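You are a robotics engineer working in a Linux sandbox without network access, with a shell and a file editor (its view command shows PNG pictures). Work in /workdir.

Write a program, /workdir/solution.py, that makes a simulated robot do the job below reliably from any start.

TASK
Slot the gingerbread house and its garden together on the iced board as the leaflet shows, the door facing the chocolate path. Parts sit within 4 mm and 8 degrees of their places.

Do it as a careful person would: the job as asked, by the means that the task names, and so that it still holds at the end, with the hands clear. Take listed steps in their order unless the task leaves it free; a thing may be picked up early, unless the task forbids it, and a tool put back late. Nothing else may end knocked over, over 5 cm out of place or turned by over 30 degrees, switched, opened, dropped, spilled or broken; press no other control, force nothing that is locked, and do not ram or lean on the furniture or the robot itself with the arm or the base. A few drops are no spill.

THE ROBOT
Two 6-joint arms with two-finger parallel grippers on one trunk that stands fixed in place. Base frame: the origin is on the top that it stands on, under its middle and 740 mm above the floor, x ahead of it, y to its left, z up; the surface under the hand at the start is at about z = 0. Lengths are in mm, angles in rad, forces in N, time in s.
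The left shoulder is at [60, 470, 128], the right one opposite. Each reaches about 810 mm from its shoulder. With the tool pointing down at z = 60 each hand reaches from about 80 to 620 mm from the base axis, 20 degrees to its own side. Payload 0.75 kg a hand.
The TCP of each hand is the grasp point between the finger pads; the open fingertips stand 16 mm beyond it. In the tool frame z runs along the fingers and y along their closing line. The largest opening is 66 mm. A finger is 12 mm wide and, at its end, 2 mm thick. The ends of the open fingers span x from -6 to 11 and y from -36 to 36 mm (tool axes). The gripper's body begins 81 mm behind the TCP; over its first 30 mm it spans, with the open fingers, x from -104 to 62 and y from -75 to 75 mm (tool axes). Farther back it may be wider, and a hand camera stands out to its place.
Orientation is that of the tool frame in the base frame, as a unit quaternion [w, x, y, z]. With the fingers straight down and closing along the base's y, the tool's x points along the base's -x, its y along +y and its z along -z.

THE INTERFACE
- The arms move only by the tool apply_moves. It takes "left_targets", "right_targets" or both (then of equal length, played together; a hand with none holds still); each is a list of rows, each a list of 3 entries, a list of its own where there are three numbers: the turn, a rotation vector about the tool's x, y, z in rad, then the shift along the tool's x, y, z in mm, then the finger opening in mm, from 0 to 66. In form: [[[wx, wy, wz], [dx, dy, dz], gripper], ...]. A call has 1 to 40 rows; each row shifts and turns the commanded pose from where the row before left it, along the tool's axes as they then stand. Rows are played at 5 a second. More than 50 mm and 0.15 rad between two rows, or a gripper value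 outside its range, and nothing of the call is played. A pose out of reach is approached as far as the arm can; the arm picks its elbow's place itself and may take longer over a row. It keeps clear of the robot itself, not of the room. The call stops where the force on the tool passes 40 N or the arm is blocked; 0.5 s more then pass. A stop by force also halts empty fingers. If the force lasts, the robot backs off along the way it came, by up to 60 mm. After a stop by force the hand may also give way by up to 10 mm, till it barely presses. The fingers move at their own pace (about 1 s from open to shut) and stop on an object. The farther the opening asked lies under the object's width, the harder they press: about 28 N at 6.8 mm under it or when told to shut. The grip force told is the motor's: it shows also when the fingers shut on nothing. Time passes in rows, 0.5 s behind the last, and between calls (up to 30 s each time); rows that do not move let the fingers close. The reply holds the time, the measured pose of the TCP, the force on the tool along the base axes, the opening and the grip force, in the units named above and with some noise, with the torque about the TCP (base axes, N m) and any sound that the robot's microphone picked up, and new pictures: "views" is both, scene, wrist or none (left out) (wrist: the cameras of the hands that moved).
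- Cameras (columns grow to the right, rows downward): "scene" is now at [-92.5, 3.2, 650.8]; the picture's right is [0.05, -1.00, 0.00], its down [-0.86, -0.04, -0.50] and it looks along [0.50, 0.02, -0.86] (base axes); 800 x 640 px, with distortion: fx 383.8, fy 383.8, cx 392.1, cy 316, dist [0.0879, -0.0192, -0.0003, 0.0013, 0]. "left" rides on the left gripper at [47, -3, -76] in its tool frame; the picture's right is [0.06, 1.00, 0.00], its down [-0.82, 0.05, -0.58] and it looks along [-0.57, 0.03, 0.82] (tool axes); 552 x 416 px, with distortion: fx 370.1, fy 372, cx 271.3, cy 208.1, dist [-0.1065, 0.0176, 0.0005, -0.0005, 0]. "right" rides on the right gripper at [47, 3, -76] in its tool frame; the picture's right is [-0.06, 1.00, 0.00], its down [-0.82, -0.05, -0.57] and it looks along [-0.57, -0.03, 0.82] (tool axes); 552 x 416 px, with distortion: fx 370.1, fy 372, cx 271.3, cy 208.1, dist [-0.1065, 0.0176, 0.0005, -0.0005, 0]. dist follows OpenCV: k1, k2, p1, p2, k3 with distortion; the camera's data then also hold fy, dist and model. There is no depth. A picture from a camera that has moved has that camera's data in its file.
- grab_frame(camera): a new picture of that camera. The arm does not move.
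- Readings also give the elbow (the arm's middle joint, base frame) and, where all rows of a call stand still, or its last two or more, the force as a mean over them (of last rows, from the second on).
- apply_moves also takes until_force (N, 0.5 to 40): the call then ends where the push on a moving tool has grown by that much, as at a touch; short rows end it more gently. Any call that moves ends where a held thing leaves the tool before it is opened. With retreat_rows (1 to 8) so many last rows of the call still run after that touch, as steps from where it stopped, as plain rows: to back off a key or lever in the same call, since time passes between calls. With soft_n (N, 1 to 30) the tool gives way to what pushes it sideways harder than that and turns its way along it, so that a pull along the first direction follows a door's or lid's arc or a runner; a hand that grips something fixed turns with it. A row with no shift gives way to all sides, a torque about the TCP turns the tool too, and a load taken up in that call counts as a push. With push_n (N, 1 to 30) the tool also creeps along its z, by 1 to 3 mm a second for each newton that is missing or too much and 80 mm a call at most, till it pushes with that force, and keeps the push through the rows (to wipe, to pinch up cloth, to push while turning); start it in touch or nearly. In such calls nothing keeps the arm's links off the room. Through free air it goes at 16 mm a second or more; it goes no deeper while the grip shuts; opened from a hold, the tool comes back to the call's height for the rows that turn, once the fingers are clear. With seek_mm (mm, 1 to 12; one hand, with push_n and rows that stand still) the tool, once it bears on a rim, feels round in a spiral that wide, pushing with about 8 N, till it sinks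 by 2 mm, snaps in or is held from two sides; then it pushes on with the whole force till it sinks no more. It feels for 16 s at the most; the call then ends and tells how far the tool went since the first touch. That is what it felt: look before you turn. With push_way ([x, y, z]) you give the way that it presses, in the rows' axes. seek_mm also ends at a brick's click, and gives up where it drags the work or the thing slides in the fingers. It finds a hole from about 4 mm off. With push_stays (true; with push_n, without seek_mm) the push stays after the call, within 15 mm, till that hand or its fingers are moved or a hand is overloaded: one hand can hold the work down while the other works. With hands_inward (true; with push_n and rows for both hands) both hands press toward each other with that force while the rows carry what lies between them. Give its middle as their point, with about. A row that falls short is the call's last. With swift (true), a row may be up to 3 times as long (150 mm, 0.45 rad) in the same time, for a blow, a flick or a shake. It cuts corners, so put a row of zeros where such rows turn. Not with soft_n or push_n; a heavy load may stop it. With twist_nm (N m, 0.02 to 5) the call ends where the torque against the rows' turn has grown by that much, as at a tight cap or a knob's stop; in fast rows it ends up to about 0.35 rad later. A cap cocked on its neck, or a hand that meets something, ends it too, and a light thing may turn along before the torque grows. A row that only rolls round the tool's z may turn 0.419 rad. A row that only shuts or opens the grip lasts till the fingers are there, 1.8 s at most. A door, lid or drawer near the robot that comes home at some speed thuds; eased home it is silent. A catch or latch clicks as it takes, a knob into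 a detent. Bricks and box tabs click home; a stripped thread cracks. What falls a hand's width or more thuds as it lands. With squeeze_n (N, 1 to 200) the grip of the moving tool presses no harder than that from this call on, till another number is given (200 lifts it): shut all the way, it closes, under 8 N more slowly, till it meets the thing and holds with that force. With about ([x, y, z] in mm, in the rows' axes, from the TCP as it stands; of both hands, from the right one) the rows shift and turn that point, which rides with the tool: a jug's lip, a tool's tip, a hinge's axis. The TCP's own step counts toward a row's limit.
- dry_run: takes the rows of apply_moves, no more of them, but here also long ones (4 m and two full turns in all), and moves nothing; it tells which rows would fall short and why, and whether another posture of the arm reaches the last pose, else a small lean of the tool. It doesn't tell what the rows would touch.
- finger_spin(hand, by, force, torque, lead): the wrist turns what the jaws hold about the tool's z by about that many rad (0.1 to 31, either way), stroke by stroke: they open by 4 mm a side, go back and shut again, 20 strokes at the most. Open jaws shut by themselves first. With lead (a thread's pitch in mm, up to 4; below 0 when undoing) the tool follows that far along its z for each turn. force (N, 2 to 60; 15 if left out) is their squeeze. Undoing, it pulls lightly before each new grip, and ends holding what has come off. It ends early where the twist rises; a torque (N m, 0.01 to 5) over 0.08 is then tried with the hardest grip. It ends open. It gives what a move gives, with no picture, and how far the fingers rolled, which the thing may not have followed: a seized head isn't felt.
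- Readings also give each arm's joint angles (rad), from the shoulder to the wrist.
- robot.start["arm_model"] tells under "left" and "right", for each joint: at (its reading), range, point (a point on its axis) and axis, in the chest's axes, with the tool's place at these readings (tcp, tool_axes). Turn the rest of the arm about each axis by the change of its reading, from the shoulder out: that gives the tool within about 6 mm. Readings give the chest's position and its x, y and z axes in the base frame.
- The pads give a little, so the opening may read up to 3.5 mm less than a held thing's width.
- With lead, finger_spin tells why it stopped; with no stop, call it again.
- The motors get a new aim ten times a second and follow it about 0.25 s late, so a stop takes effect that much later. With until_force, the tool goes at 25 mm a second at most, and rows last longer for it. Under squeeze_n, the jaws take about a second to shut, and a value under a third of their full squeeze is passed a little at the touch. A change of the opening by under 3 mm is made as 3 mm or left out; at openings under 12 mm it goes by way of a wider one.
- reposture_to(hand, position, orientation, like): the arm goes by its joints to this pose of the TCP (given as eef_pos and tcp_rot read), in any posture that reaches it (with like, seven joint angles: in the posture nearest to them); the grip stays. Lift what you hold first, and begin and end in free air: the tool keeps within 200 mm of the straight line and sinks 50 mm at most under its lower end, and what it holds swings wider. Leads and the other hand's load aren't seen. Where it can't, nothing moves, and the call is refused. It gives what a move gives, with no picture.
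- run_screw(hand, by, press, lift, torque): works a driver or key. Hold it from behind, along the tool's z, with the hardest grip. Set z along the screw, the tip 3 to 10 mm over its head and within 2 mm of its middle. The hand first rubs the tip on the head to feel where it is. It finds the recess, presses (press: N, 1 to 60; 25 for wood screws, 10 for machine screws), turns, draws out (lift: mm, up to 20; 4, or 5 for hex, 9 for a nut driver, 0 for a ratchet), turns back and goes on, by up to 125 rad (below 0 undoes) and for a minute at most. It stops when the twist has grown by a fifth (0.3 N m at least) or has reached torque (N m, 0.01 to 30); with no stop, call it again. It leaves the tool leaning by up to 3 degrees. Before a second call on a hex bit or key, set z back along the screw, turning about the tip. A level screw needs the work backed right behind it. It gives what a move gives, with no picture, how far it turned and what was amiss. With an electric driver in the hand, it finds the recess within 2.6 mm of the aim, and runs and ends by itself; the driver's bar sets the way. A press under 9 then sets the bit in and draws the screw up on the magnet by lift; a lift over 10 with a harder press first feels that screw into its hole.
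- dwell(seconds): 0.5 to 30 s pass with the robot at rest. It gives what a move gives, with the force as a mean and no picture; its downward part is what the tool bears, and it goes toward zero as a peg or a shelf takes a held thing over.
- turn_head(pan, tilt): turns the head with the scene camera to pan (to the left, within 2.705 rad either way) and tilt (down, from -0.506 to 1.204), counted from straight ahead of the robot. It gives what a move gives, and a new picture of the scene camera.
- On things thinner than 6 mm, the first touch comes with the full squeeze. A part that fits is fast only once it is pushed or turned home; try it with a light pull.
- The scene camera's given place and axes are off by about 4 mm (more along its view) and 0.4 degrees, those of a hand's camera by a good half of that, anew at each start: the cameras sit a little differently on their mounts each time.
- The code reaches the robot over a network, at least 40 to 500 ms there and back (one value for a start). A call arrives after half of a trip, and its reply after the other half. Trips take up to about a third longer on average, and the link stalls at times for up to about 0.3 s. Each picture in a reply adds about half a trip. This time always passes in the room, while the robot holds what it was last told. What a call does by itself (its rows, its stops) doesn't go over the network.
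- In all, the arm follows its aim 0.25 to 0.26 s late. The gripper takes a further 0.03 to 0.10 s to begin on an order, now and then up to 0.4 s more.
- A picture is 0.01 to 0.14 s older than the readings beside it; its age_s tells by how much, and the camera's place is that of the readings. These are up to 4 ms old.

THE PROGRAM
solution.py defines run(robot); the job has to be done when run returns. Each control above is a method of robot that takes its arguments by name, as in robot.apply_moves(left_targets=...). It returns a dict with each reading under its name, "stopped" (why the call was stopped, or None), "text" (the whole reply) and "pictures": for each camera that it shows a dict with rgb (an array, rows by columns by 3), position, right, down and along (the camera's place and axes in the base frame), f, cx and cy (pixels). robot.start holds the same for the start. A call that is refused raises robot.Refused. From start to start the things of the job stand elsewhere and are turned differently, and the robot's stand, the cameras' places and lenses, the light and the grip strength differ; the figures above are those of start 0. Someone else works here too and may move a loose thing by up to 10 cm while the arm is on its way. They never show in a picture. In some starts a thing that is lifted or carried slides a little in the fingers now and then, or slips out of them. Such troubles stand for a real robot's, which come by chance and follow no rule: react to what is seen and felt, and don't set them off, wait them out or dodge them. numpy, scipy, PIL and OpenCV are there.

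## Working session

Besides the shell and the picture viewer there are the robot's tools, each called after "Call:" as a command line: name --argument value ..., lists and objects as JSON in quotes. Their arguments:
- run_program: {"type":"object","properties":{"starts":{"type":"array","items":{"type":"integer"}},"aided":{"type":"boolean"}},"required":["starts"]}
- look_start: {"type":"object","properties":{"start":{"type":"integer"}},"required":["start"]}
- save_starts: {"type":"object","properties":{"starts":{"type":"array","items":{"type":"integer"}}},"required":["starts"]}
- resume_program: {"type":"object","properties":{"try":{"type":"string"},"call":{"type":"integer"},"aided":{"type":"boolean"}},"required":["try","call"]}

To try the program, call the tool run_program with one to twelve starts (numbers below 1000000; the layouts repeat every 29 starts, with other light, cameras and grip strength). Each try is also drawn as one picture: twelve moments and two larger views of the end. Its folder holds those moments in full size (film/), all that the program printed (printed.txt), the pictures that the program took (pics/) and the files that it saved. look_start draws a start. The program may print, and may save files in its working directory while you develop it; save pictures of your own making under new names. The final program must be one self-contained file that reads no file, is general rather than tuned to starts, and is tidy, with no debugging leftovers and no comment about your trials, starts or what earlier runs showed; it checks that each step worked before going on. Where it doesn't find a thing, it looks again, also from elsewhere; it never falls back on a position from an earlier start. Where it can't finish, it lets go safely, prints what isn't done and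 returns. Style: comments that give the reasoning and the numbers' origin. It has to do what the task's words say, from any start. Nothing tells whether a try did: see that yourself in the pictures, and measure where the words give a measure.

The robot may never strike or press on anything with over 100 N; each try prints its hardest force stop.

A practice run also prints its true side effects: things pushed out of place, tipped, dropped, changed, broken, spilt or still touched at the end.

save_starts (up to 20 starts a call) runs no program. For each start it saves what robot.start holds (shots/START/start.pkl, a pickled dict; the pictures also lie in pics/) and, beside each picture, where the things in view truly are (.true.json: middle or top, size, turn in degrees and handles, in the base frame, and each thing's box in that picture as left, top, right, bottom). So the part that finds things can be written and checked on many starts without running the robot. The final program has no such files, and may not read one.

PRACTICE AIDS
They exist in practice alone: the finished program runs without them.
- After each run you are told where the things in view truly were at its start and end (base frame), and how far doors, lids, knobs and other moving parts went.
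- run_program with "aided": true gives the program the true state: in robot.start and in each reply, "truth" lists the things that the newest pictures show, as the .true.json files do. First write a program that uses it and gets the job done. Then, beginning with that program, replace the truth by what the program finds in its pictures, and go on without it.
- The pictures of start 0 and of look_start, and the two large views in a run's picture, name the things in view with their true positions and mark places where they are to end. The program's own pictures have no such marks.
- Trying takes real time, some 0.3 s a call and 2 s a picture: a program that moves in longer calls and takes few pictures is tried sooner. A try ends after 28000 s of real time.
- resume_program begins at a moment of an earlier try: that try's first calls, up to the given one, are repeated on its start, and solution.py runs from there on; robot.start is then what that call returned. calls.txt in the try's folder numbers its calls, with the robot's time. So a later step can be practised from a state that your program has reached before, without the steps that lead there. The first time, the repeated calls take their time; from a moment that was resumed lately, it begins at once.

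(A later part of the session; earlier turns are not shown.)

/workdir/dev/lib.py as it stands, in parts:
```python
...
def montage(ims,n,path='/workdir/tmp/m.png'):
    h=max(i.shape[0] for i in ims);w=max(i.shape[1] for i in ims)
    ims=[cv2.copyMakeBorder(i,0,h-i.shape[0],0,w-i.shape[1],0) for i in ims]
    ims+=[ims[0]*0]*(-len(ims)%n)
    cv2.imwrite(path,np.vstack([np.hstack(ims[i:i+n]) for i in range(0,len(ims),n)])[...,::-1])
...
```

```bash
cd /workdir; W=190 ./pl | sed 's/  */ /g'
```

```text
 2 2 3s fitting leaflet True [ 525.7 -224. ] -91.7 0.65/426
 5 12 10s fitting board True [311.7 49.7] -89.2 0.96/369
 5 12 10s fitting leaflet True [ 528.4 -223.3] -92.0 0.70/639
 5 12 11s fitting rack True [367.9 410.2] -83.6 0.62/1181
 5 12 12s fitting tray True [ 364.1 -190.7] -89.8 0.56/505
 17 58 33s calib (array([ -6.3, 2.6, 3.5, 17.1, -22.1, -52.5]), array([-0.5, 1.6, 2.3, -0.6, 3.5, 2. ])) (array([ 0., -0., -0., -0., -0., 0.]), array([0., 0., 0., 0., 0., 0.]
 30 107 57s calib (array([-14. , 3.5, -0.1, 16.5, -22.2, -57.5]), array([-1.1, 1. , 3.4, 0. , 4.1, 2.5])) (array([ 12.1, 12.2, -13.8, -55.5, 31.9, 1.7]), array([ 3.2, -0.2,
 33 114 60s fitting board True [313.9 41.1] -89.6 0.96/369
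 33 114 60s fitting leaflet True [ 530.2 -233.8] -92.4 0.61/639
 33 114 60s fitting rack True [372.7 401. ] -84.0 0.62/1177
 33 114 60s fitting tray True [ 364.7 -185. ] -90.2 0.52/505
 37 125 66s seek tray True [ 363.4 -199.7] 0.73/338 0.41/207
 37 125 66s identify at [ 261.1 -327.2 15. ]
 41 136 73s find roof panel 0.76 [ 262.4 -326.8 29.3] est-true [-2.6 -1.8 -2.7] tilt 1/0 yaw -1/0 2s
 41 136 74s find chimney 0.23 [ 294.5 -299.3 31.1] est-true [ 49.5 -104.3 -9.9] tilt 84/0 yaw 113/-90 2s
 41 136 76s find lollipop 0.30 [ 279.1 -310.9 46.5] est-true [-30.9 -88.9 1.5] tilt 122/0 yaw -138/-90 2s
 41 136 76s identify at [ 377.3 -318. 15. ]
 45 156 85s find roof panel 0.78 [ 382.9 -327.3 28.6] est-true [-2.1 -2.3 -3.4] tilt 1/0 yaw -0/0 2s
 45 156 87s find chimney 0.22 [ 393.2 -352.3 31.1] est-true [ 148.2 -157.3 -9.9] tilt 100/0 yaw -142/-90 2s
 45 156 89s find lollipop 0.34 [ 389.7 -349.5 32.8] est-true [ 79.7 -127.5 -12.2] tilt 85/0 yaw -163/-90 2s
 45 156 89s identify at [ 347.2 -186.5 15. ]
 49 173 96s find chimney 0.13 [ 300.6 -205.2 37.2] est-true [ 55.6 -10.2 -3.8] tilt 93/0 yaw -158/-90 1s
 49 173 97s find lollipop 0.57 [ 308.4 -238.6 48.2] est-true [ -1.6 -16.6 3.2] tilt 43/0 yaw -84/-90 2s
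 51 180 102s find lollipop 0.66 [ 308.4 -223.6 42.2] est-true [-1.6 -1.6 -2.8] tilt 1/0 yaw -90/-90 2s
 51 180 102s identify at [ 236.2 -183.5 15. ]
 55 193 109s find chimney 0.18 [ 229.8 -192.5 28.2] est-true [-15.2 2.5 -12.8] tilt 83/0 yaw 89/-90 1s
 55 193 109s find lollipop 0.35 [ 310.7 -171. 43.5] est-true [ 0.7 -2. -1.5] tilt 4/0 yaw 82/-90 0s
 57 201 113s find lollipop 0.44 [ 309.8 -172. 43.3] est-true [-0.2 -3. -1.7] tilt 3/0 yaw 89/-90 1s
 57 201 113s identify at [316. -66.1 15. ]
 61 214 119s find chimney 0.00 [ 229.8 -192.5 28.2] est-true [-15.2 2.5 -12.8] tilt 83/0 yaw 89/-90 0s
 61 214 119s find lollipop 0.00 [ 309.8 -172. 43.3] est-true [-0.2 -3. -1.7] tilt 3/0 yaw 89/-90 0s
 61 214 119s identify at [283.1 -74.3 15. ]
 65 224 124s find chimney 0.00 [ 229.8 -192.5 28.2] est-true [-15.2 2.5 -12.8] tilt 83/0 yaw 89/-90 0s
 65 224 124s find lollipop 0.00 [ 309.8 -172. 43.3] est-true [-0.2 -3. -1.7] tilt 3/0 yaw 89/-90 0s
 65 224 125s identify at [ 314.2 -133.9 15. ]
 69 234 130s find chimney 0.14 [ 320.1 -184. 37. ] est-true [75.1 11. -4. ] tilt 87/0 yaw -47/-90 1s
 69 234 131s find lollipop 0.64 [ 309. -171.6 41.6] est-true [-1. -2.6 -3.4] tilt 3/0 yaw 88/-90 1s
 71 241 135s find lollipop 0.64 [ 308.8 -170.5 43.5] est-true [-1.2 -1.5 -1.5] tilt 1/0 yaw 89/-90 2s
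 71 241 135s identify at [ 234.7 -209.5 15. ]
 75 255 142s find chimney 0.23 [ 245.8 -190.4 35.8] est-true [ 0.8 4.6 -5.2] tilt 95/0 yaw -46/-90 1s
 75 255 143s route wall left 1.4 [ 0. 0. 74.] w8 z[-0. 0. -1.] b36 1s
 75 255 143s route wall left 1.5 [ 0. 0. 74.] w8 z[-0. 0. -1.] b36 0s
 75 255 143s TAKE left wall [ 0. 0. 74.] w8 z[-0. 0. -1.] b36
 78 264 146s pin wall True 0.84/58 moved [-0.1 1.1 -0.1] [ 0.8 0.1 -0. ] est-true [ 3.6 -0.1 -0.1] tilt 1/0 yaw -84/-84
 78 264 146s settle left 0 [ 0.6 -0.2 -1.1] 0.9
 90 274 150s slide left 49 in 12, short 0.1, aside 0.1 f [0.2, 0.4, 5.5]
 91 276 150s shut left 7.1
 98 282 154s slide left 28 in 7, short 0.6, aside 0.1 f [2.0, -0.9, -6.9]
 99 283 155s pin wall False 0.22/83 moved [ 0. -0. 0.] [-0. -0. -0.] est-true [3. 0.8 0.1] tilt 1/0 yaw -84/-83
 99 283 155s route wall left -2.5 [ 0. 0. 74.] w8 z[ 0. 0. -1.] b36 0s
 99 283 155s INSERT left wall [-45. 35. 14.]
 99 283 155s shut left 7.1
 100 289 158s shut left 7.1
 105 299 164s pin wall True 0.41/62 0.70/201 0.67/179 moved [-1.1 -0.1 -1.1] [0.3 0.7 1. ] est-true [-0.3 -1.9 -0.9] tilt 1/1 yaw 2/-178
 105 299 164s measured 0.44/62 0.81/201 0.76/181 board 0.99/42 0.95/82 0.95/47 off goal [ 1.7 -0.8 29.1] [-0.2 0.5 1.1] miss 29.2 1.3 cams 0.9 1.3 1.4
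 106 300 165s settle left 1 [-1.1 -0.3 0.4] 0.1
 113 306 168s slide left 24 in 7, short -0.4, aside 0.5 f [-6.4, 8.8, -0.9]
 115 308 170s pin wall True 0.34/64 0.72/132 moved [-1.3 0.2 1. ] [ 0.6 -0.3 0.7] est-true [-0.4 -1.4 0.5] tilt 1/0 yaw 1/-179
 115 308 170s measured 0.53/62 0.74/135 board 0.97/43 0.94/26 off goal [ 0.2 -0.2 -0.5] [ 0.2 -0. 0.5] miss 0.6 0.5 cams 0.6 1.4
 125 318 174s slide left 48 in 9, short -0.5, aside 0.6 f [1.9, -2.3, -5.4]
 128 322 177s pin wall True 0.76/61 0.80/174 moved [ 0. 0.2 -0. ] [-0.1 -0.1 -0.2] est-true [ 0.8 -1.8 -0.5] tilt 0/0 yaw 1/-179
 128 322 177s measured 0.79/60 0.80/174 board 0.97/65 0.96/93 off goal [ 0.4 -0.1 -0.5] [-0.1 -0.1 0.3] miss 0.7 0.3 cams 1.2 1.2
 128 322 177s route wall left 1.6 [ 0. 0. 74.] w8 z[-0. 0. -1.] b36 0s
 128 322 177s TAKE left wall [ 0. 0. 74.] w8 z[-0. 0. -1.] b36
 130 327 180s pin wall True 0.88/58 moved [-0.2 -0.7 -0.5] [0.8 0.6 0.1] est-true [ 3.1 -1.5 -0.5] tilt 1/0 yaw -84/-84
 131 328 180s settle left 1 [-1. -0.1 -1.7] 0.6
 142 338 184s slide left 50 in 11, short -0.3, aside 0.1 f [0.2, -0.2, 4.8]
 143 340 185s shut left 7.1
 150 346 188s slide left 28 in 7, short 0.4, aside 0.6 f [1.1, 0.4, -7.6]
 151 346 189s pin wall True 0.69/63 moved [ 0.1 -2.8 -3.6] [-2.2 -0.4 0.1] est-true [ 3.7 -4.2 -4.3] tilt 2/0 yaw -84/-83
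 151 346 189s route wall left -2.4 [-2. -0. 77.] w8 z[-0. -0. -1.] b36 0s
 151 346 189s INSERT left wall [45. 35. 14.]
 152 353 193s shut left 7.1
 153 361 197s shut left 7.1
 158 373 205s pin wall True 0.50/83 0.80/218 0.60/196 moved [ 2.6 0.3 -1.4] [ 0.7 -0.4 0.1] est-true [-0.4 -1.6 -0.6] tilt 1/1 yaw 1/-179
 158 373 205s measured 0.47/62 0.80/218 0.66/196 board 0.98/29 0.93/110 0.94/90 off goal [ 3. 1.8 28.2] [ 0.9 -0.4 0.4] miss 28.4 1.0 cams 1.2 0.3 1.0
 159 374 206s settle left 1 [ 0.4 -0.6 0.7] 0.5
 169 383 210s slide left 23 in 10, short -0.3, aside 0.1 f [1.6, -2.4, 3.9]
 171 384 212s pin wall True 0.64/62 0.61/160 moved [-0.2 -0.3 0.2] [ 0.3 -0.3 0.4] est-true [-0.8 -1.7 -1.1] tilt 0/0 yaw 1/-179
 171 384 212s measured 0.65/62 0.61/161 board 0.98/34 0.97/59 off goal [ 0.3 -0.2 -0. ] [-0.1 -0.5 0.6] miss 0.4 0.8 cams 0.3 0.9
 179 394 216s slide left 42 in 7, short -1.9, aside 0.1 f [-6.0, 9.6, -5.6]
 182 397 218s pin wall True 0.82/59 0.63/183 moved [-0.1 -0.2 -0.6] [-0. 0.1 -0.4] est-true [-0.8 -2. -0.7] tilt 0/0 yaw 1/-179
 182 397 218s measured 0.82/59 0.65/183 board 0.97/68 0.96/87 off goal [ 0.2 -0.5 -0.6] [-0.1 -0.3 0.1] miss 0.8 0.4 cams 0.6 0.7
 182 397 219s route window gable left 1.3 [ 0. 0. 98.] w8 z[ 0.4 -0. -0.9] b36 1s
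 182 397 219s TAKE left window gable [ 0. 0. 98.] w8 z[ 0.4 -0. -0.9] b36
 184 404 222s pin window gable True 0.86/42 moved [ 0.3 -0.5 -0.3] [ 0.4 -0.2 -0.1] est-true [ 4. -1.8 -0.8] tilt 0/0 yaw -84/-84
 186 406 222s settle left 2 [ 0.5 -0.4 0.6] 0.4
 198 416 226s slide left 54 in 12, short -0.5, aside 0.4 f [-3.9, 0.6, 2.4]
 199 418 227s shut left 7.5
 205 423 230s slide left 28 in 6, short 0.6, aside 0.5 f [1.3, -0.2, -6.8]
 206 424 231s pin window gable True 0.81/57 moved [ 0.5 -3.9 -3.1] [-0.7 -0.1 0.5] est-true [ 3.9 -5. -3.2] tilt 1/1 yaw -85/-84
 206 424 231s route window gable left -2.4 [ -3. -0. 101.] w8 z[ 0.4 0. -0.9] b36 0s
 206 424 231s INSERT left window gable [ 0. 75. 26.]
 206 424 231s shut left 7.5
 207 429 234s shut left 7.5
 212 436 240s pin window gable True 0.58/53 0.62/217 0.62/212 moved [-0.5 3.3 1. ] [0.4 0.3 0.4] est-true [-0.7 -1.4 -2. ] tilt 1/1 yaw -89/-89
 212 436 240s measured 0.58/51 0.64/217 0.62/213 board 0.95/65 0.97/37 0.97/33 off goal [-0.3 5.3 98.7] [ 1. 0.4 -0.1] miss 98.8 1.1 cams 0.2 1.9 1.3
 214 439 241s settle left 2 [-0.3 -0.5 1.9] 0.3
 235 457 253s slide left 90 in 21, short 0.2, aside 0.3 f [0.8, 0.5, 5.6]
 237 459 255s pin window gable True 0.68/62 0.46/77 moved [ 1. -1.2 0.9] [-1. -0.2 -0.2] est-true [ 0.2 -1.9 -0.6] tilt 0/1 yaw -89/-89
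 237 459 255s measured 0.63/43 0.48/75 board 0.99/26 0.93/50 off goal [ 0.7 -0.4 0.3] [ 0. -0.3 0.7] miss 1.7 0.6 cams 0.4 0.9
 245 467 258s slide left 48 in 7, short -1.4, aside 1.3 f [0.6, 0.7, -5.3]
 248 471 261s pin window gable True 0.75/30 0.52/170 moved [-0.5 0.8 -1.2] [-0.1 0.1 0.2] est-true [-0.4 -1.7 -1.4] tilt 0/0 yaw -89/-89
 248 471 261s measured 0.80/30 0.54/170 board 0.96/55 0.91/54 off goal [ 0.5 0.4 -1. ] [-0.2 -0.3 0.3] miss 1.1 0.8 cams 0.8 1.5
 248 471 262s route door gable left 1.3 [ 0. 0. 98.] w8 z[-0.4 0. -0.9] b36 1s
 248 471 262s TAKE left door gable [ 0. 0. 98.] w8 z[-0.4 0. -0.9] b36
 250 480 265s pin door gable True 0.93/37 moved [ 0.3 0.2 -0.4] [-0.2 -0.5 0.2] est-true [ 3.7 -4.3 -0.9] tilt 1/0 yaw -84/-84
 251 481 265s settle left 1 [ 0.5 -0.8 -1.3] 0.5
 263 491 268s slide left 55 in 12, short -0.8, aside 1.2 f [-0.8, 0.3, 2.3]
 264 493 269s shut left 7.1
 270 499 272s slide left 28 in 6, short 0.4, aside 0.4 f [0.8, -0.9, -6.8]
 271 500 272s pin door gable True 0.82/63 moved [-1.4 5.9 -3.1] [0.5 0.1 0.2] est-true [ 2.9 1.9 -4.1] tilt 1/1 yaw -83/-83
 271 500 272s route door gable left -2.2 [ 6. 0. 99.] w8 z[-0.4 -0. -0.9] b36 0s
 271 500 272s INSERT left door gable [ 0. -5. 26.]
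 271 500 272s shut left 7.1
 272 509 277s shut left 7.1
 277 518 284s pin door gable True 0.39/54 0.59/204 0.47/152 moved [-0.4 2.8 2.2] [0.6 0.2 0.8] est-true [-0.1 -2.2 -0.4] tilt 1/1 yaw -88/92
 277 518 284s measured 0.62/61 0.63/204 0.49/154 board 0.98/72 0.90/73 0.77/3 off goal [-1.9 3.7 98.8] [ 0.9 -0.1 0.7] miss 98.9 1.5 cams 0.7 1.9 1.4
 278 520 284s settle left 1 [ 0.2 -1.3 -0. ] 0.2
 300 538 297s slide left 92 in 22, short -0.1, aside 0.3 f [6.5, -7.0, 5.8]
 302 540 299s pin door gable False 0.18/54 0.26/25 moved [ 0. -0. -0.] [ 0. 0. -0.] est-true [-0.2 -0.8 -0.5] tilt 1/0 yaw -88/91
the door gable is not seen where it should be
 302 540 299s RECOVER
 302 540 299s shut left 7.1
Traceback (most recent call last):
 File "solution.py", line 1992, in build
 self.advance(place)
 ~~~~~~~~~~~~^^^^^^^
 File "solution.py", line 2068, in g
 try: r=f(*a,**k)
 ~^^^^^^^^
 File "solution.py", line 1966, in advance
 self.insert(arm, place)
 ~~~~~~~~~~~^^^^^^^^^^^^
 File "solution.py", line 2068, in g
 try: r=f(*a,**k)
 ~^^^^^^^^
 File "solution.py", line 1934, in insert
 check([self.look(arm), self.look(watcher)], 1.5, 3)
 ~~~~~^^^^^^^^^^^^^^^^^^^^^^^^^^^^^^^^^^^^^^^^^^^^^^
 File "solution.py", line 1924, in check
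 self.measure(views, part, place, arm.T @ shift(PINCH), shifts, turns)
 ~~~~~~~~~~~~^^^^^^^^^^^^^^^^^^^^^^^^^^^^^^^^^^^^^^^^^^^^^^^^^^^^^^^^^
 File "solution.py", line 2068, in g
 try: r=f(*a,**k)
 ~^^^^^^^^
 File "solution.py", line 1906, in measure
 raise Trouble(f"the {part.name} is not seen where it should be")
<run_path>.Trouble: the door gable is not seen where it should be
During handling of the above exception, another exception occurred:
Traceback (most recent call last):
 File "solution.py", line 2124, in run
 try: b.build()
 ~~~~~~~^^
 File "solution.py", line 1996, in build
 self.recover()
 ~~~~~~~~~~~~^^
 File "solution.py", line 2068, in g
 try: r=f(*a,**k)
 ~^^^^^^^^
 File "solution.py", line 1981, in recover
 self.survey()
 ~~~~~~~~~~~^^
 File "solution.py", line 1771, in survey
 views = [self.find_fittings()]
 ~~~~~~~~~~~~~~~~~~^^
 File "solution.py", line 1749, in find_fittings
 self.park(arm)
 ~~~~~~~~~^^^^^
 File "solution.py", line 1617, in park
 self.go(arm, PARK[arm.side])
 ~~~~~~~^^^^^^^^^^^^^^^^^^^^^
 File "solution.py", line 1611, in go
 raise NoWay(f"the {arm.side} arm finds no clear way")
<run_path>.NoWay: the left arm finds no clear way
END wall 1.7 0.6; END wall 2.1 0.4; END door gable None; END window gable 1.1 0.8; END roof panel None; END roof panel None; END chimney None; END tree None; END tree None; END man None; END
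```

```bash
cd /workdir && cat > dev/mm.py <<'EOF'
from lib import *
ims=[cv2.imread(f)[...,::-1] for k in sys.argv[2:] for f in sorted(glob.glob('runs/%s*/dbg/%s*.jpg'%(sys.argv[1],k)))]
w=max(i.shape[1] for i in ims);montage(ims,max(1,1700//w))
EOF
./py dev/mm.py 022 0302 0277 0271 0248; ls runs/022_start21/dbg | grep jpg | tr '\n' ' '
```

```text
0037_001_seek.jpg 0041_002_find_roof_panel.jpg 0045_003_find_roof_panel.jpg 0049_004_find_lollipop.jpg 0051_005_find_lollipop.jpg 0055_006_find_lollipop.jpg 0057_007_find_lollipop.jpg 0069_008_find_lollipop.jpg 0071_009_find_lollipop.jpg 0078_010_pin_wall.jpg 0099_011_pin_wall.jpg 0105_012_pin_wall.jpg 0115_013_pin_wall.jpg 0128_014_pin_wall.jpg 0130_015_pin_wall.jpg 0151_016_pin_wall.jpg 0158_017_pin_wall.jpg 0171_018_pin_wall.jpg 0182_019_pin_wall.jpg 0184_020_pin_window_gable.jpg 0206_021_pin_window_gable.jpg 0212_022_pin_window_gable.jpg 0237_023_pin_window_gable.jpg 0248_024_pin_window_gable.jpg 0250_025_pin_door_gable.jpg 0271_026_pin_door_gable.jpg 0277_027_pin_door_gable.jpg 0302_028_pin_door_gable.jpg 
```

View /workdir/tmp/m.png

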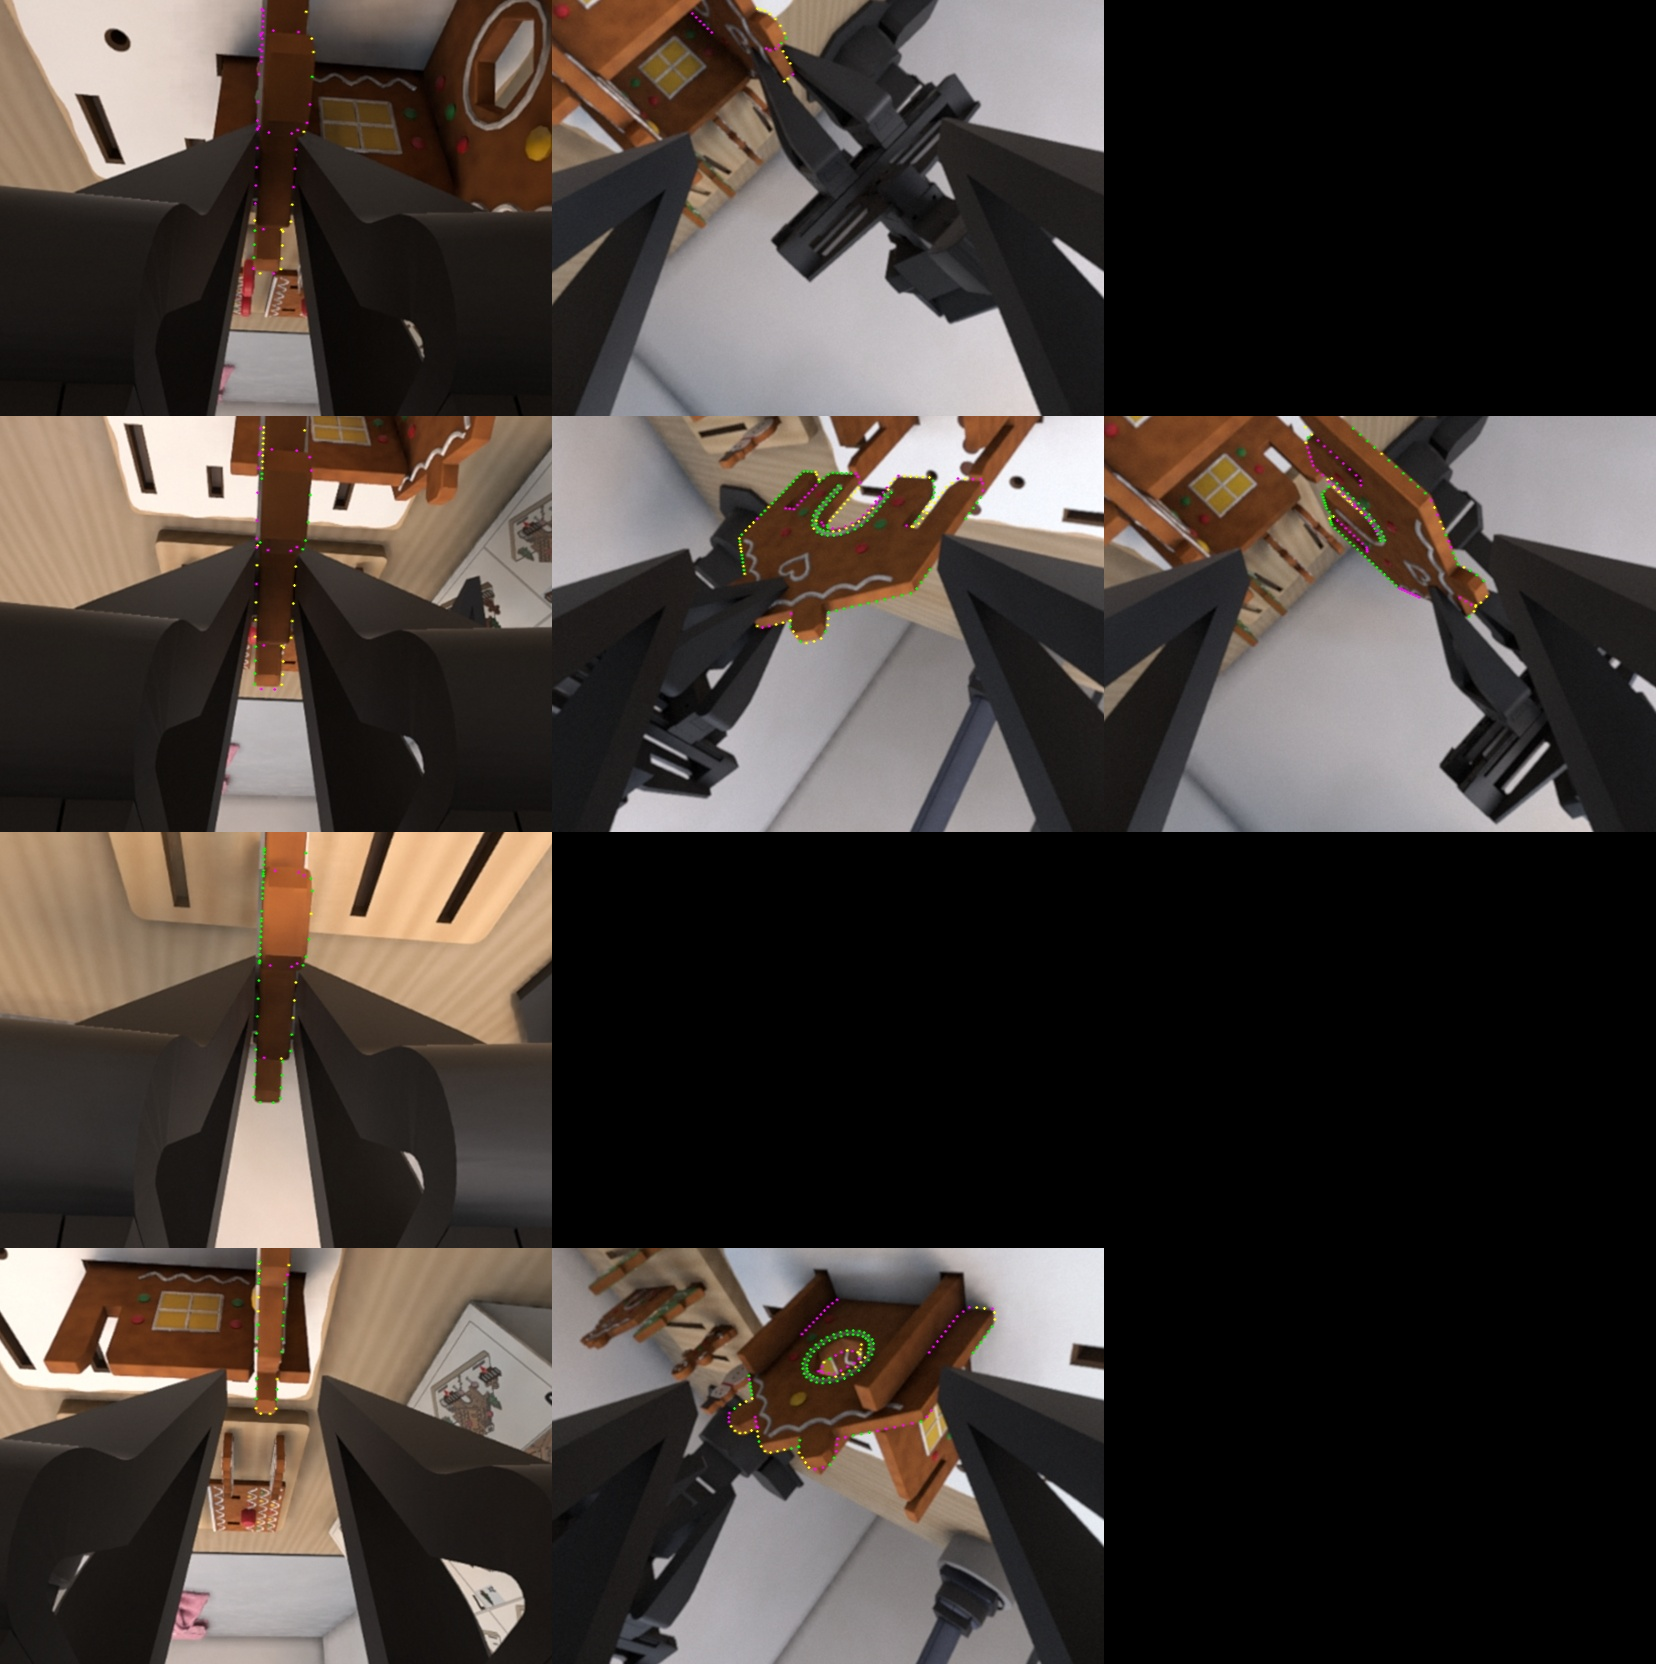

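```bash
cd /workdir && ./py dev/mm.py 022 0055 0037 0041 0057
```

```text
(no output)
```

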